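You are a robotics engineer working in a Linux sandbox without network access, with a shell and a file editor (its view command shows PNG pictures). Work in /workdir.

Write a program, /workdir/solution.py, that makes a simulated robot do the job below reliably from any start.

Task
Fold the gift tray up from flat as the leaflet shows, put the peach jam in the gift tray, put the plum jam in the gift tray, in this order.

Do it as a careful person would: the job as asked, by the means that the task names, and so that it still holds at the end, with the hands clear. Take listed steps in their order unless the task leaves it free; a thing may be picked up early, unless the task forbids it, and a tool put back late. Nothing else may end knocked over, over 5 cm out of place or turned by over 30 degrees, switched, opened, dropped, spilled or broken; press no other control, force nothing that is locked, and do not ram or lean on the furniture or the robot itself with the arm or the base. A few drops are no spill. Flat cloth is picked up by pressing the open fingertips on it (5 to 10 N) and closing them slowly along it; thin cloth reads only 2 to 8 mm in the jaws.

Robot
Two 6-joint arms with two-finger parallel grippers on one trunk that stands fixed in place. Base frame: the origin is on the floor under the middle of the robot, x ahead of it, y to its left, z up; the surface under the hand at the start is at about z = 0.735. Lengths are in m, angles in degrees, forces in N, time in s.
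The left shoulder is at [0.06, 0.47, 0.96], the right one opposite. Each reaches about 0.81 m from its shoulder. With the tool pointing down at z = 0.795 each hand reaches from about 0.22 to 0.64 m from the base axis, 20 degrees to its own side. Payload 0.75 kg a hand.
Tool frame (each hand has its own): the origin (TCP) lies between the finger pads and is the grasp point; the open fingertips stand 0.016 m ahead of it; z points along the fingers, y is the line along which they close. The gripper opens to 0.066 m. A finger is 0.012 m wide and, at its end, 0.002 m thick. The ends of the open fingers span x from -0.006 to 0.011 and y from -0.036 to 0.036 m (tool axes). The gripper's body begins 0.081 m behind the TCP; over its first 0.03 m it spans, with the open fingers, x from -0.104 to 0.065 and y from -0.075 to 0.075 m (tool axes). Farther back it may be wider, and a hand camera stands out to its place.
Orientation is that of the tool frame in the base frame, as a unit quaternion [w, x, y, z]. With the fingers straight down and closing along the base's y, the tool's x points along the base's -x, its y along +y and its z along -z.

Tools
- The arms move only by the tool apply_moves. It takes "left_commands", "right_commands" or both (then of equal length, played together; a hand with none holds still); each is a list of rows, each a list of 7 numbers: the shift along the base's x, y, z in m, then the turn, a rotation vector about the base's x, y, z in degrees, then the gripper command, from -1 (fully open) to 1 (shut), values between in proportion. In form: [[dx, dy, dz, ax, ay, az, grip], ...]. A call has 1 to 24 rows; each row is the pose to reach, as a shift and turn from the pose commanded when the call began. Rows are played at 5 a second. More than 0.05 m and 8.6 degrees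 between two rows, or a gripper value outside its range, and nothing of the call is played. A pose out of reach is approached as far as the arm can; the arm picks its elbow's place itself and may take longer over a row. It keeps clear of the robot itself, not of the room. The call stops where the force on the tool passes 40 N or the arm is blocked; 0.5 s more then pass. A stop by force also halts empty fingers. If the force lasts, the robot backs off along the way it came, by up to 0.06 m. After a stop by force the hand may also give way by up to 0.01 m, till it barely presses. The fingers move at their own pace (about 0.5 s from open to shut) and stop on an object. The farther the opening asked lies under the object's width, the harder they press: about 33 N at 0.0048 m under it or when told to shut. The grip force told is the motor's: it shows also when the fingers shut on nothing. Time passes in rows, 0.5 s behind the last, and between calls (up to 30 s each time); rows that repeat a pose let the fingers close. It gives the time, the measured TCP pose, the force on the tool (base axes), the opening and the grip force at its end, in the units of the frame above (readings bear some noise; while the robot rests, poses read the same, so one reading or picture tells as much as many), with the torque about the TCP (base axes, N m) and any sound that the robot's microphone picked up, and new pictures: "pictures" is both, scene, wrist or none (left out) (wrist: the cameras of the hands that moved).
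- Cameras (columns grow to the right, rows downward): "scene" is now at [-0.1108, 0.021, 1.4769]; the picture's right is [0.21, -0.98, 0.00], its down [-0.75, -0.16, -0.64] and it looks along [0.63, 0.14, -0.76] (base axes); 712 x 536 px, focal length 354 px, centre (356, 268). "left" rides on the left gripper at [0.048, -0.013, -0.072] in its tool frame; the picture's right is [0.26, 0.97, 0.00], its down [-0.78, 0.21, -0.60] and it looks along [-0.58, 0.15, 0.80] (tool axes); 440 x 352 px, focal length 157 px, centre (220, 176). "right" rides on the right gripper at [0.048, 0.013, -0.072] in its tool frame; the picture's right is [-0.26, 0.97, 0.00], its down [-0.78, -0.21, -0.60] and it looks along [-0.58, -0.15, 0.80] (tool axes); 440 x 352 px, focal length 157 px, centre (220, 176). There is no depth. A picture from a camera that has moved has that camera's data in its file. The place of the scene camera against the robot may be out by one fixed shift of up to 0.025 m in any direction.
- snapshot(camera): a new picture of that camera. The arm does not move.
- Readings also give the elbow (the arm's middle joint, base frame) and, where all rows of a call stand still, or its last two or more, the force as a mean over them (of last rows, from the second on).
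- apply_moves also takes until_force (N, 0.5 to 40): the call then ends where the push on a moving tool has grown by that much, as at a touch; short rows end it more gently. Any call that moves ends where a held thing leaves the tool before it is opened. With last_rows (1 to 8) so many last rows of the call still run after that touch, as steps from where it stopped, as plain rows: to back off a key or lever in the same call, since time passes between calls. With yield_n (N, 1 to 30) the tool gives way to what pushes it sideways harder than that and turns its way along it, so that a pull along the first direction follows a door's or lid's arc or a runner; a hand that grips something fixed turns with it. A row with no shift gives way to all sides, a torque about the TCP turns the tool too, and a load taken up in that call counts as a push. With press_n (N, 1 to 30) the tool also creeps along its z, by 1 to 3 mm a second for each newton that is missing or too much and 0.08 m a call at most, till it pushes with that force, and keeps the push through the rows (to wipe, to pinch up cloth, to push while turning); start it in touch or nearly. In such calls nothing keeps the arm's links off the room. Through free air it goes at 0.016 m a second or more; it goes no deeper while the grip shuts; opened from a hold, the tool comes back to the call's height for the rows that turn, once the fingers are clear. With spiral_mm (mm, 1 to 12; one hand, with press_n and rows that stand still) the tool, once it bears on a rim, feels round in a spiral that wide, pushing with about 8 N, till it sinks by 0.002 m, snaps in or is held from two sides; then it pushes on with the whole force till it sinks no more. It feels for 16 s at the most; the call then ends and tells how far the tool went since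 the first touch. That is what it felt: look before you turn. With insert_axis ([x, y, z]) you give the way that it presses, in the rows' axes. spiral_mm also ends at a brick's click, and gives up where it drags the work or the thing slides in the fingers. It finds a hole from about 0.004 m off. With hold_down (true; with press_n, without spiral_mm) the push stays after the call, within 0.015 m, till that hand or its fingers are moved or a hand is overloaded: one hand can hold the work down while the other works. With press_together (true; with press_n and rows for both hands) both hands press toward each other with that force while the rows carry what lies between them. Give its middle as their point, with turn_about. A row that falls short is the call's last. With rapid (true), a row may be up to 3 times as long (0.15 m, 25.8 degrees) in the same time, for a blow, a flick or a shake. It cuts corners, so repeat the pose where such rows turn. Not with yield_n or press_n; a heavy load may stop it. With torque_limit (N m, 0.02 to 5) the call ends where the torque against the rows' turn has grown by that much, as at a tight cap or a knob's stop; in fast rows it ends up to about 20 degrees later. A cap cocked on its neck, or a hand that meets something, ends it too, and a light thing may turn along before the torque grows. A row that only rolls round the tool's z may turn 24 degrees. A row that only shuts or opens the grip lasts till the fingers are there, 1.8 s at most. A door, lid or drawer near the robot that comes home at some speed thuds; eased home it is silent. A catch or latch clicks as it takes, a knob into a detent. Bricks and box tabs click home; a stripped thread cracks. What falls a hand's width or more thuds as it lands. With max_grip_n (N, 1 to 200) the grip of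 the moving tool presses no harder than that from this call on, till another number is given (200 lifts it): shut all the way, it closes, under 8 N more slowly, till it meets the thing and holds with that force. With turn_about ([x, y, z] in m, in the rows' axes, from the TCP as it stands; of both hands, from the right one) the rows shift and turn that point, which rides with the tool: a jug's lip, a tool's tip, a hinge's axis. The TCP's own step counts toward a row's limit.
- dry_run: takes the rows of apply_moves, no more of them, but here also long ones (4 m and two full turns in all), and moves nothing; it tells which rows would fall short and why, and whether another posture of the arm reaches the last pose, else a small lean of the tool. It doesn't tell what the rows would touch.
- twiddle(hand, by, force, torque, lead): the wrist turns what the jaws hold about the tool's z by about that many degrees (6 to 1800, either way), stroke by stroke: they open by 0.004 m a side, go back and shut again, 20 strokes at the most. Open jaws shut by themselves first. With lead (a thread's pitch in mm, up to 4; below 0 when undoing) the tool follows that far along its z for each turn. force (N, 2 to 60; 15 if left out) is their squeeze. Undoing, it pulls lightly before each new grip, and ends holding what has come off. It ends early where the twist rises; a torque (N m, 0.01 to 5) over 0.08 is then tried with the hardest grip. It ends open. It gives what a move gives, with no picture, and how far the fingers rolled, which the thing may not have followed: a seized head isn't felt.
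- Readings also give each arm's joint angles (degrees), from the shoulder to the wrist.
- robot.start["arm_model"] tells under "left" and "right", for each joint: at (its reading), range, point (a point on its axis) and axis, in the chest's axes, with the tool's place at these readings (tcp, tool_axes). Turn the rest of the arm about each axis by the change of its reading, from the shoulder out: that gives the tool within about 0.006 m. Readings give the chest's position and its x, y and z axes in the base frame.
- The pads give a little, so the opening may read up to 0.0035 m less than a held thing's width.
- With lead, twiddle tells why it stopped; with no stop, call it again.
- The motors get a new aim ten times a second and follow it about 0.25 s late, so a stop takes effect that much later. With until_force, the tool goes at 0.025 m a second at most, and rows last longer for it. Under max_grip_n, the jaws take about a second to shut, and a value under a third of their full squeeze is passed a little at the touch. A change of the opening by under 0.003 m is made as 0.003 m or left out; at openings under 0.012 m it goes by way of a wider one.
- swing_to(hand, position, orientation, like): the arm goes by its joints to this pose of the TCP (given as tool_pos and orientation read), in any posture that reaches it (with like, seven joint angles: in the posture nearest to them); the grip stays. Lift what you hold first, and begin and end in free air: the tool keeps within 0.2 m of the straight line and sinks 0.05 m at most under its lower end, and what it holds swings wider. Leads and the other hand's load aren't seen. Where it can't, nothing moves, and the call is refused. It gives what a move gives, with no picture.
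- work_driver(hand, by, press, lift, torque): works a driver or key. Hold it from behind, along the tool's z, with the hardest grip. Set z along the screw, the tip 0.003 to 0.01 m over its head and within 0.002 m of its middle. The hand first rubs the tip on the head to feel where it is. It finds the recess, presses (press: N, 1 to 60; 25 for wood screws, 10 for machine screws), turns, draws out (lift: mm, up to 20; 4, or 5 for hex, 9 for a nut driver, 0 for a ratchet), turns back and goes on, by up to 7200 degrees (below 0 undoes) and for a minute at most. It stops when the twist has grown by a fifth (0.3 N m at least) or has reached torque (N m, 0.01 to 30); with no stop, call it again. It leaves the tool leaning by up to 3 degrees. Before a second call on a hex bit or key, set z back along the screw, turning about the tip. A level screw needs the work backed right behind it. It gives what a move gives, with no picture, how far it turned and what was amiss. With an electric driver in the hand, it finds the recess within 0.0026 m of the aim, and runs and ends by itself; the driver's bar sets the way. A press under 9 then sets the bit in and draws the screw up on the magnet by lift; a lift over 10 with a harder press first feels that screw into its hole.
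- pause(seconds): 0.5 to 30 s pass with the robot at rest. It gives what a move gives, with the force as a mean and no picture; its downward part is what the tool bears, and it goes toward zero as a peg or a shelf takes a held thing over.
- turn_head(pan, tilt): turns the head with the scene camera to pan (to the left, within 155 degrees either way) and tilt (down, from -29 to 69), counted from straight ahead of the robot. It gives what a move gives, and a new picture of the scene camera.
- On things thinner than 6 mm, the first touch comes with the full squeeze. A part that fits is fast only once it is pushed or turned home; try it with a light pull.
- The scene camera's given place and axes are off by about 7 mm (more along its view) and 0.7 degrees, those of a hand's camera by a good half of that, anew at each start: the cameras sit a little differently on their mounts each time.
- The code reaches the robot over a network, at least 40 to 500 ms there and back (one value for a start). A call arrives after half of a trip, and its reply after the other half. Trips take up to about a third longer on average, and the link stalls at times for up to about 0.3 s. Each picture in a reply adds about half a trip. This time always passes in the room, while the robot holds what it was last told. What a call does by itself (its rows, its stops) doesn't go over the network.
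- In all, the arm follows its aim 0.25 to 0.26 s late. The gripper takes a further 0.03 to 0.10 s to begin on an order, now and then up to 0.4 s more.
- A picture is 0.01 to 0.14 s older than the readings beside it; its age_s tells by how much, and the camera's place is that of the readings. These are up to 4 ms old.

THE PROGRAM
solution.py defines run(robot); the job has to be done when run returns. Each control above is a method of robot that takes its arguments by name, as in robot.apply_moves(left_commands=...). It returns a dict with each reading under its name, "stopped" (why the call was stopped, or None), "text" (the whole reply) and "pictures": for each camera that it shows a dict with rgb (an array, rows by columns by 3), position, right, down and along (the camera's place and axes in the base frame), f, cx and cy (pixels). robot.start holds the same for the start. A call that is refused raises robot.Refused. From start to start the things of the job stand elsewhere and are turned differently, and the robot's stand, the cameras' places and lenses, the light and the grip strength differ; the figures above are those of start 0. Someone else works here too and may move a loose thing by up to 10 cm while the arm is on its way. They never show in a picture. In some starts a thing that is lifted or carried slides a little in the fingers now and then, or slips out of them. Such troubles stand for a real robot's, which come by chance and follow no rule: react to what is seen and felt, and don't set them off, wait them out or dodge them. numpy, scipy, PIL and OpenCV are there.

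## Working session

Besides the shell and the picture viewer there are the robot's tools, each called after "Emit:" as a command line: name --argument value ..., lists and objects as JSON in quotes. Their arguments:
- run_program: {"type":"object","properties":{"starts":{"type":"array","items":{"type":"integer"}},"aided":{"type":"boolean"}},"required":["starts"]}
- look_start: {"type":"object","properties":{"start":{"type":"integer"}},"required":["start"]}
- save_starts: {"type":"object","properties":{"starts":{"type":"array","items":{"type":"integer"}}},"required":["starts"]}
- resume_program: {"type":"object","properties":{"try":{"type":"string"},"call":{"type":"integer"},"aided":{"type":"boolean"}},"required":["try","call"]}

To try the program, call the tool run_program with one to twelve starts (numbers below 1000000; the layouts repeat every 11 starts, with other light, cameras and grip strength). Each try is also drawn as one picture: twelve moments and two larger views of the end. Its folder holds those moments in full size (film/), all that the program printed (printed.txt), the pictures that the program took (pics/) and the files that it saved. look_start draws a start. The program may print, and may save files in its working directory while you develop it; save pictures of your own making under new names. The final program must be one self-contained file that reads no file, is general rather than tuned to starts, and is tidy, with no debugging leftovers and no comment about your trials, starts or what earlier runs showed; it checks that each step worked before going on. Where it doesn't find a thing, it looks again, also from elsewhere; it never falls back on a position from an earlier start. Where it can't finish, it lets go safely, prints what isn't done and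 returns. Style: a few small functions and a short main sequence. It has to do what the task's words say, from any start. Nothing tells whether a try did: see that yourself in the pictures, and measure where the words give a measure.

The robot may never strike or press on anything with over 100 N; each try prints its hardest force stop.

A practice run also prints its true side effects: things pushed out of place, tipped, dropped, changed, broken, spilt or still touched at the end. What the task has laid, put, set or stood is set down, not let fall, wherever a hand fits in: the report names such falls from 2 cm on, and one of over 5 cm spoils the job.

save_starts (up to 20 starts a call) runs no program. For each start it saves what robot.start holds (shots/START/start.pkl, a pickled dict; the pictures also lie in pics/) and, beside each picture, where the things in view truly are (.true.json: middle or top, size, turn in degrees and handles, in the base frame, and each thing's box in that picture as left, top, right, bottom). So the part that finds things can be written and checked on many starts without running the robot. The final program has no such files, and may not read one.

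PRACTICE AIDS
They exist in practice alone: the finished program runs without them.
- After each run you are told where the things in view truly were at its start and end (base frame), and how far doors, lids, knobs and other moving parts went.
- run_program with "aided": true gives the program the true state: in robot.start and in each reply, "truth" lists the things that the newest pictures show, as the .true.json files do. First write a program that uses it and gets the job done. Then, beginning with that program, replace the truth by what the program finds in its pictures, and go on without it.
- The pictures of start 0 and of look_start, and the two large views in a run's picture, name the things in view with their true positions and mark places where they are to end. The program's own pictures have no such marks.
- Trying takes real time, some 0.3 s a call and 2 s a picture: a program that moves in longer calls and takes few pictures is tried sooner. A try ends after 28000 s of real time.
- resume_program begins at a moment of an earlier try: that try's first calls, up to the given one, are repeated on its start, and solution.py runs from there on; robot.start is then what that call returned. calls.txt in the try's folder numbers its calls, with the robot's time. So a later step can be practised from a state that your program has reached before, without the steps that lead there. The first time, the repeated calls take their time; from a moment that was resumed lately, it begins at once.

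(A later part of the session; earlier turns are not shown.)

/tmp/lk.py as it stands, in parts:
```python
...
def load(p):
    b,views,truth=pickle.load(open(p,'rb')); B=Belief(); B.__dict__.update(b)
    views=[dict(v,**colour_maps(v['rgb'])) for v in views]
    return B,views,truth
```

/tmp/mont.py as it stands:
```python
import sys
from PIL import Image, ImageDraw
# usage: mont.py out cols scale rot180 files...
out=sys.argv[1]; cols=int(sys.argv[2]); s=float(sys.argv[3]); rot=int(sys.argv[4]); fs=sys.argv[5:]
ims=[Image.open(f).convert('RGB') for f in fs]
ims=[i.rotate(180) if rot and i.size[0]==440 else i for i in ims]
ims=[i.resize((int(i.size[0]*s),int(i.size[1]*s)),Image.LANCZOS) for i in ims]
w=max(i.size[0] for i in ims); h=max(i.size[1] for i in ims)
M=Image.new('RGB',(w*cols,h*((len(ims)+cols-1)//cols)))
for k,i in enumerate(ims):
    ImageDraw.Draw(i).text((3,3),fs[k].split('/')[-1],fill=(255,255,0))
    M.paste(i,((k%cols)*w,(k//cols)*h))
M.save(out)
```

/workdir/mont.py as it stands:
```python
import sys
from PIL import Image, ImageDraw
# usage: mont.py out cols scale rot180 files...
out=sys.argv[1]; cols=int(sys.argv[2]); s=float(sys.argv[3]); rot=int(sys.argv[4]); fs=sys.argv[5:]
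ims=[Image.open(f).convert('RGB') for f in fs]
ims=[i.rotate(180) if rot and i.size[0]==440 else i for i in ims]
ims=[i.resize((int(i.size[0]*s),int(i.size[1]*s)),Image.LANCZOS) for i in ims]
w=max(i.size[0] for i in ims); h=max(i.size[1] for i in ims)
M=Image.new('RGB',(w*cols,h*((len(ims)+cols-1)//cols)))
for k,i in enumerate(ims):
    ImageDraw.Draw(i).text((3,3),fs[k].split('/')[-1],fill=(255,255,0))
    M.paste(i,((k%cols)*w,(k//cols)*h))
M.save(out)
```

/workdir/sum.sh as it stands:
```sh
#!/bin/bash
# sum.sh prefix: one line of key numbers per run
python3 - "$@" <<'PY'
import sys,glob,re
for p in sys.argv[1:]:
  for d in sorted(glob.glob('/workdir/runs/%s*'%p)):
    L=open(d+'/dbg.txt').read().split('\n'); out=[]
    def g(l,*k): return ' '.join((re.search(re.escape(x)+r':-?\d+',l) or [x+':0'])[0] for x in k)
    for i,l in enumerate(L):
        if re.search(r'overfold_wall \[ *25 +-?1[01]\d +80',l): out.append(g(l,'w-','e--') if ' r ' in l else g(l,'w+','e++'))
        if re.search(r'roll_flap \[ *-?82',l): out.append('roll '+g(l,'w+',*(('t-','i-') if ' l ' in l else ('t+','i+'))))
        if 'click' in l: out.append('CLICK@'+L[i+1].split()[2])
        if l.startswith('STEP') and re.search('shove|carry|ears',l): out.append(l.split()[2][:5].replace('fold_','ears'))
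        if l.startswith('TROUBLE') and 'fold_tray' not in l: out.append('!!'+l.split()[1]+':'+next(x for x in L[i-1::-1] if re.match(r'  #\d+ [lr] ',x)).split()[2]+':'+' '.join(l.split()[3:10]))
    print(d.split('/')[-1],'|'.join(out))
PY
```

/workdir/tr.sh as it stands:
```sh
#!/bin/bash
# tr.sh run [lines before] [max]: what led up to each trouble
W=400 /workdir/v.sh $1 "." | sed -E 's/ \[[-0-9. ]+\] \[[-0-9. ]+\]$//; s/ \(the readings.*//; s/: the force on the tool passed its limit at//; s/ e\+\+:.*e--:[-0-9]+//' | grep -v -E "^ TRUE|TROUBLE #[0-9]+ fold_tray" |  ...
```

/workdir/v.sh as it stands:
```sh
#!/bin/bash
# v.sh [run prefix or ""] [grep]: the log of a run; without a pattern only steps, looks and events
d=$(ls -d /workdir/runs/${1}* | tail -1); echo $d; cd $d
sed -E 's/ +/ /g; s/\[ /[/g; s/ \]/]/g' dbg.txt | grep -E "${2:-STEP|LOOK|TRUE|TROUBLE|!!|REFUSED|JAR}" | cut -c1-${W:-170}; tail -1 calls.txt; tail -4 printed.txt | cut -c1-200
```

Emit:
run_program --starts '[379327,342,353,307,314,388,346,310]' --aided true

```text
start 379327: the program ran to its end; ended at 707 s after 305 calls; force stops 0; side effects: none; picture: runs/115_start379327/film.png
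truly, at the start (base frame, m): gift tray middle [0.482, -0.06, 0.736], turned -79.0 degrees; peach jam middle [0.546, 0.294, 0.782], turned 128.0 degrees; gift tray inside top [0.486, -0.059, 0.738], turned -79.0 degrees; plum jam middle [0.451, 0.239, 0.782], turned 108.0 degrees; gift tray front wall middle [0.401, -0.076, 0.736], turned to -0.0 degrees (shut 90.0, open 0.0); gift tray right front ear middle [0.424, -0.188, 0.736], turned to -0.0 degrees (shut 90.0, open 0.0); gift tray left front ear middle [0.38, 0.037, 0.736], turned to -0.0 degrees (shut 90.0, open 0.0); gift tray right outer wall middle [0.505, -0.178, 0.736], turned to 0.0 degrees (shut 90.0, open 0.0); gift tray left outer wall middle [0.459, 0.058, 0.736], turned to 0.0 degrees (shut 90.0, open 0.0); gift tray right wall top middle [0.511, -0.207, 0.736], turned to -0.0 degrees (shut 90.0, open 0.0); gift tray left wall top middle [0.453, 0.087, 0.736], turned to -0.0 degrees (shut 90.0, open 0.0); gift tray right inner wall middle [0.517, -0.236, 0.736], turned to -0.0 degrees (shut 90.0, open 0.0); gift tray back wall middle [0.564, -0.044, 0.736], turned to -0.0 degrees (shut 90.0, open 0.0); gift tray left inner wall middle [0.448, 0.116, 0.736], turned to -0.0 degrees (shut 90.0, open 0.0); gift tray right back ear middle [0.584, -0.157, 0.736], turned to -0.0 degrees (shut 90.0, open 0.0); gift tray left back ear middle [0.54, 0.068, 0.736], turned to 0.0 degrees (shut 90.0, open 0.0)
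truly, at the end (base frame, m): gift tray middle [0.354, -0.051, 0.736], turned -91.0 degrees; peach jam middle [0.352, -0.089, 0.773], turned 86.0 degrees; gift tray inside top [0.358, -0.051, 0.738], turned -91.0 degrees; plum jam middle [0.35, -0.008, 0.773], turned 77.0 degrees; small jam board middle [0.499, 0.266, 0.741], turned 120.0 degrees; gift tray right wall top middle [0.352, -0.141, 0.79], turned to 87.3 degrees (shut 90.0, open 0.0); gift tray right outer wall middle [0.352, -0.144, 0.763], turned to 89.5 degrees (shut 90.0, open 0.0); gift tray right inner wall middle [0.352, -0.137, 0.764], turned to 91.9 degrees (shut 90.0, open 0.0); gift tray right front ear middle [0.321, -0.14, 0.761], turned to 89.5 degrees (shut 90.0, open 0.0); gift tray left wall top middle [0.355, 0.039, 0.79], turned to 88.0 degrees (shut 90.0, open 0.0); gift tray back wall middle [0.411, -0.052, 0.763], turned to 89.4 degrees (shut 90.0, open 0.0); gift tray left outer wall middle [0.355, 0.043, 0.763], turned to 89.5 degrees (shut 90.0, open 0.0); gift tray front wall middle [0.297, -0.05, 0.763], turned to 90.3 degrees (shut 90.0, open 0.0); gift tray left inner wall middle [0.355, 0.036, 0.764], turned to 91.2 degrees (shut 90.0, open 0.0)
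truly, parts that move: gift tray front wall turns from 90 (shut) to 0 (open) degrees: -0 at the start, -0 to 152.5 on the way, 90.3 at the end; gift tray right front ear turns from 90 (shut) to 0 (open) degrees: -0 at the start, -50.6 to 136 on the way, 89.5 at the end; gift tray left front ear turns from 90 (shut) to 0 (open) degrees: -0 at the start, -50.6 to 139.3 on the way, 89.5 at the end; gift tray right outer wall turns from 90 (shut) to 0 (open) degrees: 0 at the start, 0 to 90.5 on the way, 89.5 at the end; gift tray left outer wall turns from 90 (shut) to 0 (open) degrees: 0 at the start, -0.1 to 90.5 on the way, 89.5 at the end; gift tray right wall top turns from 90 (shut) to 0 (open) degrees: -0 at the start, -0 to 99.4 on the way, 87.3 at the end; gift tray left wall top turns from 90 (shut) to 0 (open) degrees: -0 at the start, -0.1 to 99.4 on the way, 88 at the end; gift tray right inner wall turns from 90 (shut) to 0 (open) degrees: -0 at the start, -0 to 109.1 on the way, 91.9 at the end
All done.

start 342: the program ran to its end; ended at 559 s after 303 calls; force stops 0; side effects: none; picture: runs/115_start342/film.png
truly, at the start (base frame, m): gift tray middle [0.464, -0.081, 0.736], turned -64.0 degrees; peach jam middle [0.624, 0.245, 0.782], turned 102.0 degrees; gift tray inside top [0.468, -0.08, 0.738], turned -64.0 degrees; plum jam middle [0.515, 0.237, 0.782], turned 82.0 degrees; gift tray front wall middle [0.389, -0.118, 0.736], turned to -0.0 degrees (shut 90.0, open 0.0); gift tray right front ear middle [0.44, -0.22, 0.736], turned to -0.0 degrees (shut 90.0, open 0.0); gift tray right outer wall middle [0.516, -0.189, 0.736], turned to 0.0 degrees (shut 90.0, open 0.0); gift tray left front ear middle [0.341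, -0.014, 0.736], turned to -0.0 degrees (shut 90.0, open 0.0); gift tray right wall top middle [0.529, -0.216, 0.736], turned to -0.0 degrees (shut 90.0, open 0.0); gift tray left outer wall middle [0.412, 0.027, 0.736], turned to 0.0 degrees (shut 90.0, open 0.0); gift tray back wall middle [0.539, -0.045, 0.736], turned to -0.0 degrees (shut 90.0, open 0.0); gift tray right inner wall middle [0.542, -0.243, 0.736], turned to -0.0 degrees (shut 90.0, open 0.0); gift tray left wall top middle [0.399, 0.053, 0.736], turned to -0.0 degrees (shut 90.0, open 0.0); gift tray right back ear middle [0.588, -0.149, 0.736], turned to -0.0 degrees (shut 90.0, open 0.0); gift tray left inner wall middle [0.386, 0.08, 0.736], turned to -0.0 degrees (shut 90.0, open 0.0); small jam board middle [0.569, 0.241, 0.741], turned 94.0 degrees
truly, at the end (base frame, m): gift tray middle [0.351, -0.049, 0.736], turned -91.0 degrees; peach jam middle [0.348, -0.084, 0.773], turned 61.0 degrees; gift tray inside top [0.355, -0.049, 0.738], turned -91.0 degrees; plum jam middle [0.349, -0.008, 0.773], turned 50.0 degrees; gift tray right wall top middle [0.35, -0.139, 0.79], turned to 88.0 degrees (shut 90.0, open 0.0); gift tray right outer wall middle [0.35, -0.142, 0.763], turned to 89.5 degrees (shut 90.0, open 0.0); small jam board middle [0.57, 0.241, 0.741], turned 94.0 degrees; gift tray right inner wall middle [0.35, -0.135, 0.764], turned to 91.2 degrees (shut 90.0, open 0.0); gift tray right front ear middle [0.318, -0.139, 0.762], turned to 89.5 degrees (shut 90.0, open 0.0); gift tray left wall top middle [0.352, 0.041, 0.79], turned to 87.9 degrees (shut 90.0, open 0.0); gift tray left outer wall middle [0.352, 0.045, 0.763], turned to 89.5 degrees (shut 90.0, open 0.0);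 gift tray back wall middle [0.408, -0.049, 0.763], turned to 89.4 degrees (shut 90.0, open 0.0); gift tray left inner wall middle [0.352, 0.038, 0.764], turned to 91.3 degrees (shut 90.0, open 0.0); gift tray front wall middle [0.294, -0.048, 0.763], turned to 89.9 degrees (shut 90.0, open 0.0)
truly, parts that move: gift tray front wall turns from 90 (shut) to 0 (open) degrees: -0 at the start, -0 to 152.9 on the way, 89.9 at the end; gift tray right front ear turns from 90 (shut) to 0 (open) degrees: -0 at the start, -52 to 135.8 on the way, 89.5 at the end; gift tray right outer wall turns from 90 (shut) to 0 (open) degrees: 0 at the start, 0 to 90.5 on the way, 89.5 at the end; gift tray left front ear turns from 90 (shut) to 0 (open) degrees: -0 at the start, -52 to 138.2 on the way, 89.5 at the end; gift tray right wall top turns from 90 (shut) to 0 (open) degrees: -0 at the start, -0 to 99.3 on the way, 88 at the end; gift tray left outer wall turns from 90 (shut) to 0 (open) degrees: 0 at the start, 0 to 90.5 on the way, 89.5 at the end; gift tray back wall turns from 90 (shut) to 0 (open) degrees: -0 at the start, -0 to 158.5 on the way, 89.4 at the end; gift tray right inner wall turns from 90 (shut) to 0 (open) degrees: -0 at the start, -0 to 109 on the way, 91.2 at the end
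All done.

start 353: the program ran to its end; ended at 594 s after 303 calls; force stops 0; side effects: none; picture: runs/115_start353/film.png
truly, at the start (base frame, m): gift tray middle [0.464, -0.081, 0.736], turned -64.0 degrees; peach jam middle [0.624, 0.245, 0.782], turned 102.0 degrees; gift tray inside top [0.468, -0.08, 0.738], turned -64.0 degrees; plum jam middle [0.515, 0.237, 0.782], turned 82.0 degrees; gift tray front wall middle [0.389, -0.118, 0.736], turned to -0.0 degrees (shut 90.0, open 0.0); gift tray left front ear middle [0.341, -0.014, 0.736], turned to -0.0 degrees (shut 90.0, open 0.0); gift tray left outer wall middle [0.412, 0.027, 0.736], turned to 0.0 degrees (shut 90.0, open 0.0); gift tray left wall top middle [0.399, 0.053, 0.736], turned to -0.0 degrees (shut 90.0, open 0.0); gift tray right front ear middle [0.44, -0.22, 0.736], turned to -0.0 degrees (shut 90.0, open 0.0); gift tray left inner wall middle [0.386, 0.08, 0.736], turned to -0.0 degrees (shut 90.0, open 0.0); gift tray right outer wall middle [0.516, -0.189, 0.736], turned to 0.0 degrees (shut 90.0, open 0.0); gift tray back wall middle [0.539, -0.045, 0.736], turned to -0.0 degrees (shut 90.0, open 0.0); gift tray left back ear middle [0.488, 0.057, 0.736], turned to 0.0 degrees (shut 90.0, open 0.0); gift tray right wall top middle [0.529, -0.216, 0.736], turned to -0.0 degrees (shut 90.0, open 0.0); gift tray right inner wall middle [0.542, -0.243, 0.736], turned to -0.0 degrees (shut 90.0, open 0.0); gift tray right back ear middle [0.588, -0.149, 0.736], turned to -0.0 degrees (shut 90.0, open 0.0)
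truly, at the end (base frame, m): gift tray middle [0.347, -0.051, 0.736], turned -91.0 degrees; peach jam middle [0.347, -0.085, 0.773], turned 60.0 degrees; gift tray inside top [0.351, -0.051, 0.738], turned -91.0 degrees; plum jam middle [0.35, -0.015, 0.773], turned 50.0 degrees; gift tray right wall top middle [0.345, -0.141, 0.79], turned to 88.8 degrees (shut 90.0, open 0.0); gift tray right outer wall middle [0.345, -0.144, 0.763], turned to 89.5 degrees (shut 90.0, open 0.0); gift tray right inner wall middle [0.345, -0.137, 0.764], turned to 90.5 degrees (shut 90.0, open 0.0); gift tray right front ear middle [0.313, -0.14, 0.762], turned to 89.5 degrees (shut 90.0, open 0.0); small jam board middle [0.569, 0.241, 0.741], turned 94.0 degrees; gift tray left wall top middle [0.349, 0.039, 0.79], turned to 88.4 degrees (shut 90.0, open 0.0); gift tray back wall middle [0.404, -0.052, 0.763], turned to 89.4 degrees (shut 90.0, open 0.0); gift tray left outer wall middle [0.349, 0.043, 0.763], turned to 89.5 degrees (shut 90.0, open 0.0); gift tray front wall middle [0.29, -0.05, 0.763], turned to 89.9 degrees (shut 90.0, open 0.0)
truly, parts that move: gift tray front wall turns from 90 (shut) to 0 (open) degrees: -0 at the start, -0 to 153.5 on the way, 89.9 at the end; gift tray left front ear turns from 90 (shut) to 0 (open) degrees: -0 at the start, -54 to 139.1 on the way, 89.5 at the end; gift tray left outer wall turns from 90 (shut) to 0 (open) degrees: 0 at the start, 0 to 90.5 on the way, 89.5 at the end; gift tray left wall top turns from 90 (shut) to 0 (open) degrees: -0 at the start, -0.1 to 98.8 on the way, 88.4 at the end; gift tray right front ear turns from 90 (shut) to 0 (open) degrees: -0 at the start, -54 to 134.2 on the way, 89.5 at the end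; gift tray left inner wall turns from 90 (shut) to 0 (open) degrees: -0 at the start, -0 to 109.1 on the way, 90.8 at the end; gift tray right outer wall turns from 90 (shut) to 0 (open) degrees: 0 at the start, 0 to 90.4 on the way, 89.5 at the end; gift tray back wall turns from 90 (shut) to 0 (open) degrees: -0 at the start, -0 to 158.4 on the way, 89.4 at the end
All done.

start 307: the program ran to its end; ended at 902 s after 526 calls; force stops 0; side effects: none; picture: runs/115_start307/film.png
truly, at the start (base frame, m): gift tray middle [0.462, -0.069, 0.736], turned -54.0 degrees; peach jam middle [0.392, 0.224, 0.782], turned -37.0 degrees; gift tray inside top [0.465, -0.067, 0.738], turned -54.0 degrees; plum jam middle [0.469, 0.303, 0.782], turned -57.0 degrees; gift tray front wall middle [0.395, -0.118, 0.736], turned to -0.0 degrees (shut 90.0, open 0.0); gift tray left front ear middle [0.328, -0.024, 0.736], turned to -0.0 degrees (shut 90.0, open 0.0); gift tray left outer wall middle [0.391, 0.028, 0.736], turned to 0.0 degrees (shut 90.0, open 0.0); gift tray right front ear middle [0.463, -0.21, 0.736], turned to -0.0 degrees (shut 90.0, open 0.0); gift tray left wall top middle [0.374, 0.052, 0.736], turned to -0.0 degrees (shut 90.0, open 0.0); gift tray left inner wall middle [0.357, 0.076, 0.736], turned to -0.0 degrees (shut 90.0, open 0.0); gift tray right outer wall middle [0.532, -0.166, 0.736], turned to 0.0 degrees (shut 90.0, open 0.0); gift tray back wall middle [0.529, -0.02, 0.736], turned to -0.0 degrees (shut 90.0, open 0.0); gift tray right wall top middle [0.55, -0.19, 0.736], turned to -0.0 degrees (shut 90.0, open 0.0); gift tray left back ear middle [0.461, 0.072, 0.736], turned to 0.0 degrees (shut 90.0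, open 0.0); small jam board middle [0.431, 0.263, 0.741], turned -45.0 degrees; gift tray right inner wall middle [0.567, -0.214, 0.736], turned to -0.0 degrees (shut 90.0, open 0.0)
truly, at the end (base frame, m): gift tray middle [0.349, -0.048, 0.736], turned -92.0 degrees; peach jam middle [0.388, 0.167, 0.772], turned -3.0 degrees; gift tray inside top [0.353, -0.049, 0.738], turned -92.0 degrees; plum jam middle [0.469, 0.303, 0.782], turned -56.0 degrees; small jam board middle [0.431, 0.264, 0.741], turned -44.0 degrees; gift tray right wall top middle [0.347, -0.139, 0.79], turned to 83.4 degrees (shut 90.0, open 0.0); gift tray right outer wall middle [0.347, -0.142, 0.763], turned to 89.5 degrees (shut 90.0, open 0.0); gift tray right inner wall middle [0.347, -0.135, 0.764], turned to 95.8 degrees (shut 90.0, open 0.0); gift tray right front ear middle [0.315, -0.138, 0.762], turned to 89.5 degrees (shut 90.0, open 0.0); gift tray left wall top middle [0.352, 0.042, 0.79], turned to 87.7 degrees (shut 90.0, open 0.0); gift tray left outer wall middle [0.352, 0.045, 0.763], turned to 89.5 degrees (shut 90.0, open 0.0); gift tray back wall middle [0.406, -0.05, 0.763], turned to 89.4 degrees (shut 90.0, open 0.0); gift tray left inner wall middle [0.352, 0.038, 0.764], turned to 91.5 degrees (shut 90.0, open 0.0)
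truly, parts that move: gift tray front wall turns from 90 (shut) to 0 (open) degrees: -0 at the start, -0 to 154.6 on the way, 90.1 at the end; gift tray left front ear turns from 90 (shut) to 0 (open) degrees: -0 at the start, -58 to 138.9 on the way, 89.5 at the end; gift tray left outer wall turns from 90 (shut) to 0 (open) degrees: 0 at the start, 0 to 90.5 on the way, 89.5 at the end; gift tray right front ear turns from 90 (shut) to 0 (open) degrees: -0 at the start, -58 to 132.9 on the way, 89.5 at the end; gift tray left wall top turns from 90 (shut) to 0 (open) degrees: -0 at the start, -0.1 to 99.1 on the way, 87.7 at the end; gift tray left inner wall turns from 90 (shut) to 0 (open) degrees: -0 at the start, -0 to 108.8 on the way, 91.5 at the end; gift tray right outer wall turns from 90 (shut) to 0 (open) degrees: 0 at the start, 0 to 90.5 on the way, 89.5 at the end; gift tray back wall turns from 90 (shut) to 0 (open) degrees: -0 at the start, -0 to 159 on the way, 89.4 at the end
Beginning anew: the peach jam is not to be seen
Beginning anew: the peach jam is not to be seen
Beginning anew: the peach jam is not to be seen
Beginning anew: the peach jam is not to be seen
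Beginning anew: the peach jam is not to be seen
Beginning anew: the peach jam is not to be seen
Beginning anew: the peach jam is not to be seen
Beginning anew: the peach jam is not to be seen
Beginning anew: the peach jam is not to be seen
Beginning anew: the peach jam is not to be seen
Beginning anew: the peach jam is not to be seen
Beginning anew: the peach jam is not to be seen
Beginning anew: the peach jam is not to be seen
Beginning anew: the peach jam is not to be seen
Beginning anew: the peach jam is not to be seen
Not done: put the peach jam in the tray; put the plum jam in the tray

start 314: the program ran to its end; ended at 598 s after 315 calls; force stops 0; side effects: none; picture: runs/115_start314/film.png
truly, at the start (base frame, m): gift tray middle [0.468, -0.049, 0.736], turned 126.0 degrees; peach jam middle [0.601, 0.229, 0.782], turned 91.0 degrees; gift tray inside top [0.465, -0.052, 0.738], turned 126.0 degrees; plum jam middle [0.492, 0.242, 0.782], turned 71.0 degrees; gift tray right inner wall middle [0.362, 0.095, 0.736], turned to -0.0 degrees (shut 90.0, open 0.0); gift tray right wall top middle [0.379, 0.071, 0.736], turned to -0.0 degrees (shut 90.0, open 0.0); gift tray right back ear middle [0.334, -0.006, 0.736], turned to -0.0 degrees (shut 90.0, open 0.0); gift tray right outer wall middle [0.397, 0.047, 0.736], turned to 0.0 degrees (shut 90.0, open 0.0); gift tray right front ear middle [0.466, 0.091, 0.736], turned to -0.0 degrees (shut 90.0, open 0.0); gift tray back wall middle [0.401, -0.099, 0.736], turned to -0.0 degrees (shut 90.0, open 0.0); small jam board middle [0.546, 0.236, 0.741], turned 83.0 degrees; gift tray left back ear middle [0.47, -0.19, 0.736], turned to 0.0 degrees (shut 90.0, open 0.0);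 gift tray front wall middle [0.535, 0.0, 0.736], turned to -0.0 degrees (shut 90.0, open 0.0); gift tray left outer wall middle [0.539, -0.146, 0.736], turned to 0.0 degrees (shut 90.0, open 0.0); gift tray left wall top middle [0.557, -0.17, 0.736], turned to -0.0 degrees (shut 90.0, open 0.0)
truly, at the end (base frame, m): gift tray middle [0.347, -0.056, 0.736], turned 89.0 degrees; peach jam middle [0.345, -0.093, 0.773], turned 51.0 degrees; gift tray inside top [0.343, -0.055, 0.738], turned 89.0 degrees; plum jam middle [0.347, -0.018, 0.773], turned 39.0 degrees; gift tray left wall top middle [0.345, -0.146, 0.79], turned to 87.4 degrees (shut 90.0, open 0.0); small jam board middle [0.546, 0.236, 0.741], turned 83.0 degrees; gift tray left outer wall middle [0.345, -0.149, 0.763], turned to 89.5 degrees (shut 90.0, open 0.0); gift tray left inner wall middle [0.345, -0.142, 0.764], turned to 91.8 degrees (shut 90.0, open 0.0); gift tray left back ear middle [0.313, -0.145, 0.762], turned to 89.5 degrees (shut 90.0, open 0.0); gift tray right wall top middle [0.35, 0.035, 0.79], turned to 87.3 degrees (shut 90.0, open 0.0); gift tray front wall middle [0.404, -0.057, 0.763], turned to 89.4 degrees (shut 90.0, open 0.0); gift tray right outer wall middle [0.35, 0.038, 0.763], turned to 89.5 degrees (shut 90.0, open 0.0); gift tray back wall middle [0.291, -0.054, 0.763], turned to 90.2 degrees (shut 90.0, open 0.0); gift tray right inner wall middle [0.349, 0.031, 0.764], turned to 91.9 degrees (shut 90.0, open 0.0)
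truly, parts that move: gift tray right inner wall turns from 90 (shut) to 0 (open) degrees: -0 at the start, -0 to 109.5 on the way, 91.9 at the end; gift tray right wall top turns from 90 (shut) to 0 (open) degrees: -0 at the start, -0.1 to 99.3 on the way, 87.3 at the end; gift tray right back ear turns from 90 (shut) to 0 (open) degrees: -0 at the start, -68.6 to 138.9 on the way, 89.5 at the end; gift tray right outer wall turns from 90 (shut) to 0 (open) degrees: 0 at the start, 0 to 90.5 on the way, 89.5 at the end; gift tray right front ear turns from 90 (shut) to 0 (open) degrees: -0 at the start, -68.2 to 145.3 on the way, 89.5 at the end; gift tray back wall turns from 90 (shut) to 0 (open) degrees: -0 at the start, -0 to 157.8 on the way, 90.2 at the end; gift tray left back ear turns from 90 (shut) to 0 (open) degrees: 0 at the start, -68.6 to 137.1 on the way, 89.5 at the end; gift tray front wall turns from 90 (shut) to 0 (open) degrees: -0 at the start, -0 to 157.7 on the way, 89.4 at the end
All done.

start 388: the program crashed; ended at 1299 s after 751 calls; force stops 10, the hardest at 40 N; side effects: gift tray front is still touched; picture: runs/115_start388/film.png
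truly, at the start (base frame, m): gift tray middle [0.482, -0.06, 0.736], turned -79.0 degrees; peach jam middle [0.546, 0.294, 0.782], turned 128.0 degrees; gift tray inside top [0.486, -0.059, 0.738], turned -79.0 degrees; plum jam middle [0.451, 0.239, 0.782], turned 108.0 degrees; gift tray front wall middle [0.401, -0.076, 0.736], turned to -0.0 degrees (shut 90.0, open 0.0); gift tray left front ear middle [0.38, 0.037, 0.736], turned to -0.0 degrees (shut 90.0, open 0.0); gift tray right front ear middle [0.424, -0.188, 0.736], turned to -0.0 degrees (shut 90.0, open 0.0); gift tray left outer wall middle [0.459, 0.058, 0.736], turned to 0.0 degrees (shut 90.0, open 0.0); gift tray right outer wall middle [0.505, -0.178, 0.736], turned to 0.0 degrees (shut 90.0, open 0.0); gift tray left wall top middle [0.453, 0.087, 0.736], turned to -0.0 degrees (shut 90.0, open 0.0); gift tray right wall top middle [0.511, -0.207, 0.736], turned to -0.0 degrees (shut 90.0, open 0.0); gift tray back wall middle [0.564, -0.044, 0.736], turned to -0.0 degrees (shut 90.0, open 0.0); gift tray left inner wall middle [0.448, 0.116, 0.736], turned to -0.0 degrees (shut 90.0, open 0.0); gift tray right inner wall middle [0.517, -0.236, 0.736], turned to -0.0 degrees (shut 90.0, open 0.0); gift tray left back ear middle [0.54, 0.068, 0.736], turned to 0.0 degrees (shut 90.0, open 0.0); gift tray right back ear middle [0.584, -0.157, 0.736], turned to -0.0 degrees (shut 90.0, open 0.0)
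truly, at the end (base frame, m): gift tray middle [0.352, -0.041, 0.737], turned -90.0 degrees; peach jam middle [0.546, 0.294, 0.782], turned 128.0 degrees; gift tray inside top [0.356, -0.041, 0.738], turned -90.0 degrees; plum jam middle [0.451, 0.239, 0.782], turned 108.0 degrees; gift tray front wall middle [0.296, -0.041, 0.763], turned to 90.0 degrees (shut 90.0, open 0.0); gift tray right front ear middle [0.32, -0.136, 0.762], turned to 77.6 degrees (shut 90.0, open 0.0); gift tray left wall top middle [0.351, 0.087, 0.781], turned to 20.0 degrees (shut 90.0, open 0.0); gift tray left inner wall middle [0.351, 0.068, 0.801], turned to 69.0 degrees (shut 90.0, open 0.0); gift tray right outer wall middle [0.353, -0.161, 0.737], turned to 0.6 degrees (shut 90.0, open 0.0); gift tray right back ear middle [0.385, -0.134, 0.762], turned to 83.0 degrees (shut 90.0, open 0.0); gift tray left outer wall middle [0.351, 0.069, 0.757], turned to 50.6 degrees (shut 90.0, open 0.0); gift tray back wall middle [0.409, -0.041, 0.763], turned to 89.7 degrees (shut 90.0, open 0.0); gift tray right wall top middle [0.353, -0.191, 0.737], turned to 0.3 degrees (shut 90.0, open 0.0); gift tray left front ear middle [0.32, 0.05, 0.762], turned to 86.6 degrees (shut 90.0, open 0.0); gift tray right inner wall middle [0.353, -0.22, 0.738], turned to 0.2 degrees (shut 90.0, open 0.0); small jam board middle [0.499, 0.266, 0.741], turned 120.0 degrees
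truly, parts that move: gift tray front wall turns from 90 (shut) to 0 (open) degrees: -0 at the start, -0 to 158 on the way, 90 at the end; gift tray left front ear turns from 90 (shut) to 0 (open) degrees: -0 at the start, -69 to 134.7 on the way, 86.6 at the end; gift tray right front ear turns from 90 (shut) to 0 (open) degrees: -0 at the start, -69 to 136.2 on the way, 77.6 at the end; gift tray left outer wall turns from 90 (shut) to 0 (open) degrees: 0 at the start, 0 to 90.5 on the way, 50.6 at the end; gift tray right outer wall turns from 90 (shut) to 0 (open) degrees: 0 at the start, 0 to 8.9 on the way, 0.6 at the end; gift tray left wall top turns from 90 (shut) to 0 (open) degrees: -0 at the start, -0.1 to 99.4 on the way, 20 at the end; gift tray right wall top turns from 90 (shut) to 0 (open) degrees: -0 at the start, -0 to 0.3 on the way, 0.3 at the end; gift tray back wall turns from 90 (shut) to 0 (open) degrees: -0 at the start, -0 to 158.9 on the way, 89.7 at the end
adings are from after the stop); the commanded pose is now the measured one
Beginning anew: stopped in row 9 (left hand): the force on the tool passed its limit at 40 N (the readings are from after the stop); the commanded pose is now the measured one
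Beginning anew: stopped in row 5 (left hand): the force on the tool passed its limit at 40 N (the readings are from after the stop); the commanded pose is now the measured one
Beginning anew: stopped in row 6 (left hand): the force on the tool passed its limit at 40 N (the readings are from after the stop); the commanded pose is now the measured one
Beginning anew: stopped in row 10 (left hand): the force on the tool passed its limit at 40 N (the readings are from after the stop); the commanded pose is now the measured one
Beginning anew: stopped in row 6 (left hand): the force on the tool passed its limit at 40 N (the readings are from after the stop); the commanded pose is now the measured one
Traceback (most recent call last):
  File "solution.py", line 1441, in run
    folded = attempt(cell, fold_tray)
  File "solution.py", line 1420, in attempt
    task(cell, *arguments)
    ~~~~^^^^^^^^^^^^^^^^^^
  File "solution.py", line 1528, in wrapped
    try: return f(*a, **k)
                ~^^^^^^^^^
  File "solution.py", line 1218, in fold_tray
    step[0](cell, *step[1:])
    ~~~~~~~^^^^^^^^^^^^^^^^^
  File "solution.py", line 1528, in wrapped
    try: return f(*a, **k)
                ~^^^^^^^^^
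  File "solution.py", line 1160, in fold_end
    slide_tray(cell, holder, ROLL_Y)
    ~~~~~~~~~~^^^^^^^^^^^^^^^^^^^^^^
  File "solution.py", line 1085, in slide_tray
    holder.move(holder.aim.leaning(0), holder.aim.leaning(14))
    ~~~~~~~~~~~^^^^^^^^^^^^^^^^^^^^^^^^^^^^^^^^^^^^^^^^^^^^^^^
  File "solution.py", line 234, in move
    self.cell.play({self: aims}, step, **options)
    ~~~~~~~~~~~~~~^^^^^^^^^^^^^^^^^^^^^^^^^^^^^^^
  File "solution.py", line 1494, in _play
    try: _play0(cell, aims, *a, **k)
         ~~~~~~^^^^^^^^^^^^^^^^^^^^^
  File "solution.py", line 709, in play
    reply = self.call("apply_moves", **commands, **options)
  File "solution.py", line 1486, in _call
    if _N[0] > 750: raise RuntimeError('call cap')
                    ^^^^^^^^^^^^^^^^^^^^^^^^^^^^^^
RuntimeError: call cap

start 346: the program ran to its end; ended at 597 s after 288 calls; force stops 0; side effects: none; picture: runs/115_start346/film.png
truly, at the start (base frame, m): gift tray middle [0.441, -0.145, 0.736], turned 56.0 degrees; peach jam middle [0.42, 0.238, 0.782], turned -74.0 degrees; gift tray inside top [0.438, -0.143, 0.738], turned 56.0 degrees; plum jam middle [0.529, 0.253, 0.782], turned -94.0 degrees; gift tray back wall middle [0.373, -0.098, 0.736], turned to -0.0 degrees (shut 90.0, open 0.0); gift tray left back ear middle [0.309, -0.194, 0.736], turned to 0.0 degrees (shut 90.0, open 0.0); gift tray left outer wall middle [0.374, -0.244, 0.736], turned to 0.0 degrees (shut 90.0, open 0.0); gift tray left wall top middle [0.357, -0.269, 0.736], turned to -0.0 degrees (shut 90.0, open 0.0); gift tray right back ear middle [0.438, -0.004, 0.736], turned to -0.0 degrees (shut 90.0, open 0.0); gift tray left inner wall middle [0.341, -0.293, 0.736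], turned to -0.0 degrees (shut 90.0, open 0.0); gift tray front wall middle [0.51, -0.192, 0.736], turned to -0.0 degrees (shut 90.0, open 0.0); gift tray right outer wall middle [0.509, -0.046, 0.736], turned to 0.0 degrees (shut 90.0, open 0.0); gift tray left front ear middle [0.445, -0.286, 0.736], turned to -0.0 degrees (shut 90.0, open 0.0); gift tray right wall top middle [0.526, -0.021, 0.736], turned to -0.0 degrees (shut 90.0, open 0.0); small jam board middle [0.475, 0.245, 0.741], turned -82.0 degrees; gift tray right front ear middle [0.573, -0.096, 0.736], turned to -0.0 degrees (shut 90.0, open 0.0)
truly, at the end (base frame, m): gift tray middle [0.348, -0.046, 0.736], turned -90.0 degrees; peach jam middle [0.353, -0.084, 0.773], turned -103.0 degrees; gift tray inside top [0.352, -0.046, 0.738], turned -90.0 degrees; plum jam middle [0.351, -0.006, 0.773], turned -127.0 degrees; small jam board middle [0.475, 0.245, 0.741], turned -82.0 degrees; gift tray right wall top middle [0.349, -0.137, 0.79], turned to 85.1 degrees (shut 90.0, open 0.0); gift tray right outer wall middle [0.349, -0.14, 0.763], turned to 89.5 degrees (shut 90.0, open 0.0); gift tray right inner wall middle [0.349, -0.133, 0.764], turned to 94.1 degrees (shut 90.0, open 0.0); gift tray right front ear middle [0.317, -0.137, 0.761], turned to 89.5 degrees (shut 90.0, open 0.0); gift tray left wall top middle [0.347, 0.044, 0.79], turned to 87.7 degrees (shut 90.0, open 0.0); gift tray left outer wall middle [0.347, 0.047, 0.763], turned to 89.5 degrees (shut 90.0, open 0.0); gift tray back wall middle [0.405, -0.046, 0.763], turned to 89.4 degrees (shut 90.0, open 0.0); gift tray left inner wall middle [0.348, 0.04, 0.764], turned to 91.5 degrees (shut 90.0, open 0.0); gift tray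 front wall middle [0.292, -0.047, 0.763], turned to 90.4 degrees (shut 90.0, open 0.0)
truly, parts that move: gift tray back wall turns from 90 (shut) to 0 (open) degrees: -0 at the start, -0 to 159.6 on the way, 89.4 at the end; gift tray left back ear turns from 90 (shut) to 0 (open) degrees: 0 at the start, -74.3 to 147.7 on the way, 89.5 at the end; gift tray left outer wall turns from 90 (shut) to 0 (open) degrees: 0 at the start, 0 to 90.5 on the way, 89.5 at the end; gift tray left wall top turns from 90 (shut) to 0 (open) degrees: -0 at the start, -0.1 to 99.4 on the way, 87.7 at the end; gift tray right back ear turns from 90 (shut) to 0 (open) degrees: -0 at the start, -74.3 to 148.9 on the way, 89.5 at the end; gift tray left inner wall turns from 90 (shut) to 0 (open) degrees: -0 at the start, -0 to 109.4 on the way, 91.5 at the end; gift tray front wall turns from 90 (shut) to 0 (open) degrees: -0 at the start, -0 to 150 on the way, 90.4 at the end; gift tray right outer wall turns from 90 (shut) to 0 (open) degrees: 0 at the start, 0 to 90.5 on the way, 89.5 at the end
Beginning anew: a pose is out of reach
All done.

start 310: the program ran to its end; ended at 536 s after 285 calls; force stops 0; side effects: none; picture: runs/115_start310/film.png
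truly, at the start (base frame, m): gift tray middle [0.418, -0.121, 0.736], turned 35.0 degrees; peach jam middle [0.396, 0.23, 0.782], turned -37.0 degrees; gift tray inside top [0.416, -0.118, 0.738], turned 35.0 degrees; plum jam middle [0.475, 0.308, 0.782], turned -57.0 degrees; small jam board middle [0.436, 0.269, 0.741], turned -45.0 degrees; gift tray left back ear middle [0.278, -0.12, 0.736], turned to 0.0 degrees (shut 90.0, open 0.0); gift tray left outer wall middle [0.32, -0.19, 0.736], turned to 0.0 degrees (shut 90.0, open 0.0); gift tray left wall top middle [0.296, -0.207, 0.736], turned to -0.0 degrees (shut 90.0, open 0.0); gift tray back wall middle [0.37, -0.053, 0.736], turned to -0.0 degrees (shut 90.0, open 0.0); gift tray left inner wall middle [0.272, -0.224, 0.736], turned to -0.0 degrees (shut 90.0, open 0.0); gift tray left front ear middle [0.372, -0.254, 0.736], turned to -0.0 degrees (shut 90.0, open 0.0); gift tray front wall middle [0.466, -0.189, 0.736], turned to -0.0 degrees (shut 90.0, open 0.0); gift tray right back ear middle [0.465, 0.012, 0.736], turned to -0.0 degrees (shut 90.0, open 0.0); gift tray right outer wall middle [0.516, -0.051, 0.736], turned to 0.0 degrees (shut 90.0, open 0.0); gift tray right front ear middle [0.559, -0.121, 0.736], turned to -0.0 degrees (shut 90.0, open 0.0); gift tray right wall top middle [0.541, -0.034, 0.736], turned to -0.0 degrees (shut 90.0, open 0.0)
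truly, at the end (base frame, m): gift tray middle [0.348, -0.05, 0.736], turned -90.0 degrees; peach jam middle [0.347, -0.085, 0.773], turned -65.0 degrees; gift tray inside top [0.352, -0.05, 0.738], turned -90.0 degrees; plum jam middle [0.349, -0.011, 0.773], turned -95.0 degrees; small jam board middle [0.436, 0.269, 0.741], turned -45.0 degrees; gift tray right wall top middle [0.347, -0.14, 0.79], turned to 88.2 degrees (shut 90.0, open 0.0); gift tray right outer wall middle [0.347, -0.143, 0.763], turned to 89.5 degrees (shut 90.0, open 0.0); gift tray right inner wall middle [0.347, -0.136, 0.764], turned to 91.1 degrees (shut 90.0, open 0.0); gift tray right front ear middle [0.316, -0.14, 0.762], turned to 89.5 degrees (shut 90.0, open 0.0); gift tray left wall top middle [0.348, 0.04, 0.79], turned to 88.8 degrees (shut 90.0, open 0.0); gift tray back wall middle [0.405, -0.05, 0.763], turned to 89.4 degrees (shut 90.0, open 0.0); gift tray left outer wall middle [0.348, 0.044, 0.763], turned to 89.5 degrees (shut 90.0, open 0.0); gift tray front wall middle [0.291, -0.05, 0.763], turned to 90.2 degrees (shut 90.0, open 0.0); gift tray left inner wall middle [0.348, 0.037, 0.764], turned to 90.4 degrees (shut 90.0, open 0.0)
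truly, parts that move: gift tray left back ear turns from 90 (shut) to 0 (open) degrees: 0 at the start, -36.6 to 143.9 on the way, 89.5 at the end; gift tray left outer wall turns from 90 (shut) to 0 (open) degrees: 0 at the start, 0 to 90.5 on the way, 89.5 at the end; gift tray left wall top turns from 90 (shut) to 0 (open) degrees: -0 at the start, -0 to 98.6 on the way, 88.8 at the end; gift tray back wall turns from 90 (shut) to 0 (open) degrees: -0 at the start, -0 to 148.9 on the way, 89.4 at the end; gift tray left inner wall turns from 90 (shut) to 0 (open) degrees: -0 at the start, -0 to 105.5 on the way, 90.4 at the end; gift tray left front ear turns from 90 (shut) to 0 (open) degrees: -0 at the start, -69.8 to 138.3 on the way, 89.5 at the end; gift tray front wall turns from 90 (shut) to 0 (open) degrees: -0 at the start, -0 to 158.2 on the way, 90.2 at the end; gift tray right back ear turns from 90 (shut) to 0 (open) degrees: -0 at the start, -36.6 to 145.1 on the way, 89.5 at the end
All done.
```

```bash
cd /workdir; ./sum.sh 115 | cut -c1-700; ./v.sh 115_start307 "JAR|TROUBLE|pack_jar" | head -24; ls runs/115_start307/jar*peach.pkl | head -5; ./tr.sh 115_start346 4 2
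```

```text
115_start307 shove|shove|w-:87 e--:-16|w-:92 e--:-30|carry|w+:89 e++:-21|w+:95 e++:-40|carry|ears|ears|roll w+:88 t-:99 i-:57|CLICK@seat_tabs|roll w+:88 t+:98 i+:56|CLICK@seat_tabs|!!#287:find_jar:the peach jam is not to be|!!#304:find_jar:the peach jam is not to be|!!#321:find_jar:the peach jam is not to be|!!#338:find_jar:the peach jam is not to be|!!#355:find_jar:the peach jam is not to be|!!#372:find_jar:the peach jam is not to be|!!#389:find_jar:the peach jam is not to be|!!#406:find_jar:the peach jam is not to be|!!#423:find_jar:the peach jam is not to be|!!#440:find_jar:the peach jam is not to be|!!#457:find_jar:the peach jam is not to be|!!#474:find_jar:the peach jam is not to be|!!#
115_start310 shove|w-:88 e--:-18|w-:94 e--:-38|carry|w+:88 e++:-17|carry|ears|ears|roll w+:86 t-:99 i-:54|CLICK@seat_tabs|roll w+:88 t+:99 i+:56|CLICK@seat_tabs
115_start314 shove|shove|w-:89 e--:-22|w-:94 e--:-37|carry|w+:87 e++:-16|w+:94 e++:-36|carry|ears|ears|roll w+:88 t-:99 i-:56|CLICK@press_ridge|roll w+:88 t+:99 i+:56|CLICK@seat_tabs
115_start342 shove|shove|w-:89 e--:-25|carry|w+:88 e++:-18|w+:94 e++:-38|carry|ears|ears|roll w+:88 t-:99 i-:56|CLICK@seat_tabs|roll w+:88 t+:99 i+:58|CLICK@seat_tabs
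115_start346 shove|shove|!!#28:shove_blank:a pose is out of reach|!!#28:shove_blank:a pose is out of reach|w-:88 e--:-19|carry|w+:89 e++:-23|w+:95 e++:-41|carry|ears|ears|roll w+:89 t-:99 i-:55|CLICK@seat_tabs|roll w+:89 t+:99 i+:54|CLICK@seat_tabs
115_start353 shove|shove|w-:90 e--:-27|carry|w+:87 e++:-16|w+:94 e++:-38|carry|ears|ears|roll w+:89 t-:99 i-:54|CLICK@seat_tabs|roll w+:89 t+:99 i+:56|CLICK@seat_tabs
115_start379327 shove|shove|w-:90 e--:-25|carry|w+:89 e++:-21|w+:95 e++:-40|carry|ears|ears|roll w+:89 t-:99 i-:55|CLICK@seat_tabs|roll w+:89 t+:99 i+:52|CLICK@seat_tabs
115_start388 shove|shove|w-:88 e--:-19|w-:94 e--:-37|carry|w+:87 e++:-15|w+:94 e++:-40|carry|ears|ears|roll w+:88 t-:99 i-:54|roll w+:92 t-:4 i-:121|!!#265:press_ridge:stopped in row 6 (left hand): the|roll w+:93 t-:8 i-:108|!!#303:press_ridge:stopped in row 7 (left hand): the|carry|roll w+:92 t-:7 i-:110|!!#352:press_ridge:stopped in row 5 (left hand): the|roll w+:93 t-:8 i-:109|!!#390:press_ridge:stopped in row 10 (left hand): the|roll w+:93 t-:9 i-:108|!!#429:press_ridge:stopped in row 10 (left hand): the|carry|roll w+:93 t-:7 i-:110|!!#478:press_ridge:stopped in row 7 (left hand): the|roll w+:93 t-:8 i-:112|!!#516:press_ridge:stopped in row 6 (left hand): the|roll w+:93 t-:8 i-:110|!!#55
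/workdir/runs/115_start307
STEP #270 pack_jar peach
 JAR #273 peach scene None true [0.388, 0.167, 0.772] tilt 91
 JAR #273 plum scene [473 305 812] true [0.469, 0.303, 0.782] tilt 0
 JAR #275 peach scene None true [0.388, 0.167, 0.772] tilt 91
 JAR #275 plum scene [479 312 812] true [0.469, 0.303, 0.782] tilt 0
 JAR #277 peach scene None true [0.388, 0.167, 0.772] tilt 91
 JAR #277 plum scene [469 299 812] true [0.469, 0.303, 0.782] tilt 0
 JAR #279 peach scene None true [0.388, 0.167, 0.772] tilt 91
 JAR #279 plum scene [480 306 812] true [0.469, 0.303, 0.782] tilt 0
 JAR #281 peach left None true [0.388, 0.167, 0.772] tilt 91
 JAR #281 plum left [474 302 812] true [0.469, 0.303, 0.782] tilt 0
 JAR #283 peach left None true [0.388, 0.167, 0.772] tilt 91
 JAR #283 plum left None true [0.469, 0.303, 0.782] tilt 0
 JAR #285 peach left None true [0.388, 0.167, 0.772] tilt 91
 JAR #285 plum left None true [0.469, 0.303, 0.782] tilt 0
 JAR #287 peach left None true [0.388, 0.167, 0.772] tilt 91
 JAR #287 plum left None true [0.469, 0.303, 0.782] tilt 0
TROUBLE #287 pack_jar the peach jam is not to be seen
STEP #287 pack_jar peach
 JAR #290 peach scene None true [0.388, 0.167, 0.772] tilt 91
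 JAR #290 plum scene [475 303 812] true [0.469, 0.303, 0.782] tilt 0
 JAR #292 peach scene None true [0.388, 0.167, 0.772] tilt 91
 JAR #292 plum scene [479 310 812] true [0.469, 0.303, 0.782] tilt 0
runs/115_start307/jar273_peach.pkl
runs/115_start307/jar275_peach.pkl
runs/115_start307/jar277_peach.pkl
runs/115_start307/jar279_peach.pkl
runs/115_start307/jar281_peach.pkl
 LOOK #27 slr agr 0.98 0.98 (409 -35 -0)
 #28 !! left hand out of reach, approached as far as the arm can: row 6 (row 6: the arm would meet the robot's body; short by 0.017 m and 0.
 #28 l shove_blank [-168 95 22] d [0 0 0] F5 w0.0 | (409 -34 -1) 
 #28 r shove_blank [147 -47 5] d [0 0 0] F11 w0.0 | (409 -34 -1) 
TROUBLE #28 shove_blank a pose is out of reach
TROUBLE #28 shove_blank a pose is out of reach
```

```bash
cd /workdir; python3 - <<'E'
import pickle,glob,sys
sys.argv[0]='x'
last=None
for f in sorted(glob.glob('runs/115_start307/state*.pkl')):
    T=pickle.load(open(f,'rb'))[3]; j=T.get('peach jam')
    if j and (last is None or j['centre']!=last): print(f[-12:],j); last=j['centre']
E
python3 mont.py /tmp/v/a.png 2 1 0 runs/115_start307/j273_scene.png runs/115_start307/j281_left.png; W=200 ./v.sh 115_start307 "." | sed -n 1,36p | cut -c1-130
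```

```text
state000.pkl {'name': 'peach jam', 'centre': [0.392, 0.224, 0.782], 'size': [0.05, 0.05, 0.071], 'yaw': -37.0, 'tilt': 0, 'foot_top_z': [0.747, 0.818]}
state213.pkl {'name': 'peach jam', 'centre': [0.393, 0.221, 0.784], 'size': [0.05, 0.05, 0.071], 'yaw': -35.0, 'tilt': 5, 'foot_top_z': [0.746, 0.823]}
state214.pkl {'name': 'peach jam', 'centre': [0.388, 0.167, 0.772], 'size': [0.05, 0.05, 0.071], 'yaw': -3.0, 'tilt': 91, 'foot_top_z': [0.737, 0.807]}
/workdir/runs/115_start307
STEP #2 fold_tray
 LOOK #4 s agr 0.99 0.99 (440 -70 -54) [0. 0. 0.] [0. 0. 0.]
 TRUE (462 -69 -54) 
STEP #4 shove_blank
 #5 l approach [-158 70 80] d [1 0 -1] F4 w66.1 | (462 -69 -54) 
 #6 r approach [158 -70 80] d [-1 2 1] F4 w66.1 | (462 -69 -54) 
 LOOK #9 slr agr 0.99 0.99 (462 -69 -54) [1.7 0.2 2.2] [1.8 0.1 0.7]
 TRUE (462 -69 -54) 
 #10 l shove_blank [4 158 5] d [1 1 0] F5 w0.0 | (462 -69 -54) 
 #10 r shove_blank [79 -179 5] d [1 -2 0] F4 w0.0 | (462 -69 -54) 
 #12 l shove_blank [-163 57 5] d [5 -1 -3] F19 w0.0 | (431 -76 -5) 
 #12 r shove_blank [149 -43 5] d [2 -3 1] F14 w0.0 | (431 -76 -5) 
 #13 l shove_blank [-170 63 85] d [3 -2 -6] F6 w0.0 | (431 -76 -5) 
 #13 r shove_blank [156 -49 85] d [1 -2 2] F7 w0.0 | (431 -76 -5) 
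 LOOK #16 slr agr 0.98 0.99 (430 -76 -5) [2. 0. 1.9] [2.1 0.2 0.5]
 TRUE (431 -76 -5) 
STEP #16 shove_blank
 #17 l park [-186 65 125] d [3 -2 -5] F7 w0.0 | (431 -76 -5) 
 #19 l park [-110 489 245] d [1 -1 0] F9 w66.1 | (431 -76 -5) 
 #20 r park [149 -20 125] d [1 -3 2] F7 w0.0 | (431 -76 -5) 
 #22 r park [-42 -348 245] d [0 0 0] F10 w65.7 | (431 -76 -5) 
 #23 l approach [-158 70 80] d [-1 0 2] F5 w66.1 | (431 -76 -5) 
 #24 r approach [158 -70 80] d [-2 0 -1] F5 w65.7 | (431 -76 -5) 
 LOOK #27 slr agr 0.98 1.00 (430 -76 -5) [2. -0.1 1.8] [2.2 0. 0.5]
 TRUE (431 -76 -5) 
 #28 l shove_blank [-142 64 5] d [-1 0 -2] F4 w0.0 | (431 -76 -5) 
 #28 r shove_blank [162 -101 5] d [-1 1 0] F14 w0.0 | (431 -76 -5) 
 #29 l shove_blank [-163 57 5] d [2 -2 -2] F14 w0.0 | (421 -59 3) 
 #29 r shove_blank [149 -43 5] d [4 0 -1] F15 w0.0 | (421 -59 3) 
 #30 l shove_blank [-170 63 85] d [1 -1 -5] F6 w0.0 | (421 -59 3) 
 #30 r shove_blank [156 -49 85] d [2 2 2] F8 w0.0 | (421 -59 3) 
 LOOK #33 slr agr 0.98 0.99 (420 -59 3) [2.1 -0.1 1.8] [2.2 0. 0.3]
 TRUE (421 -59 3) 
STEP #33 fold_wall right
 #34 r approach [153 -57 125] d [1 1 2] F6 w0.0 | (421 -59 3) 
```

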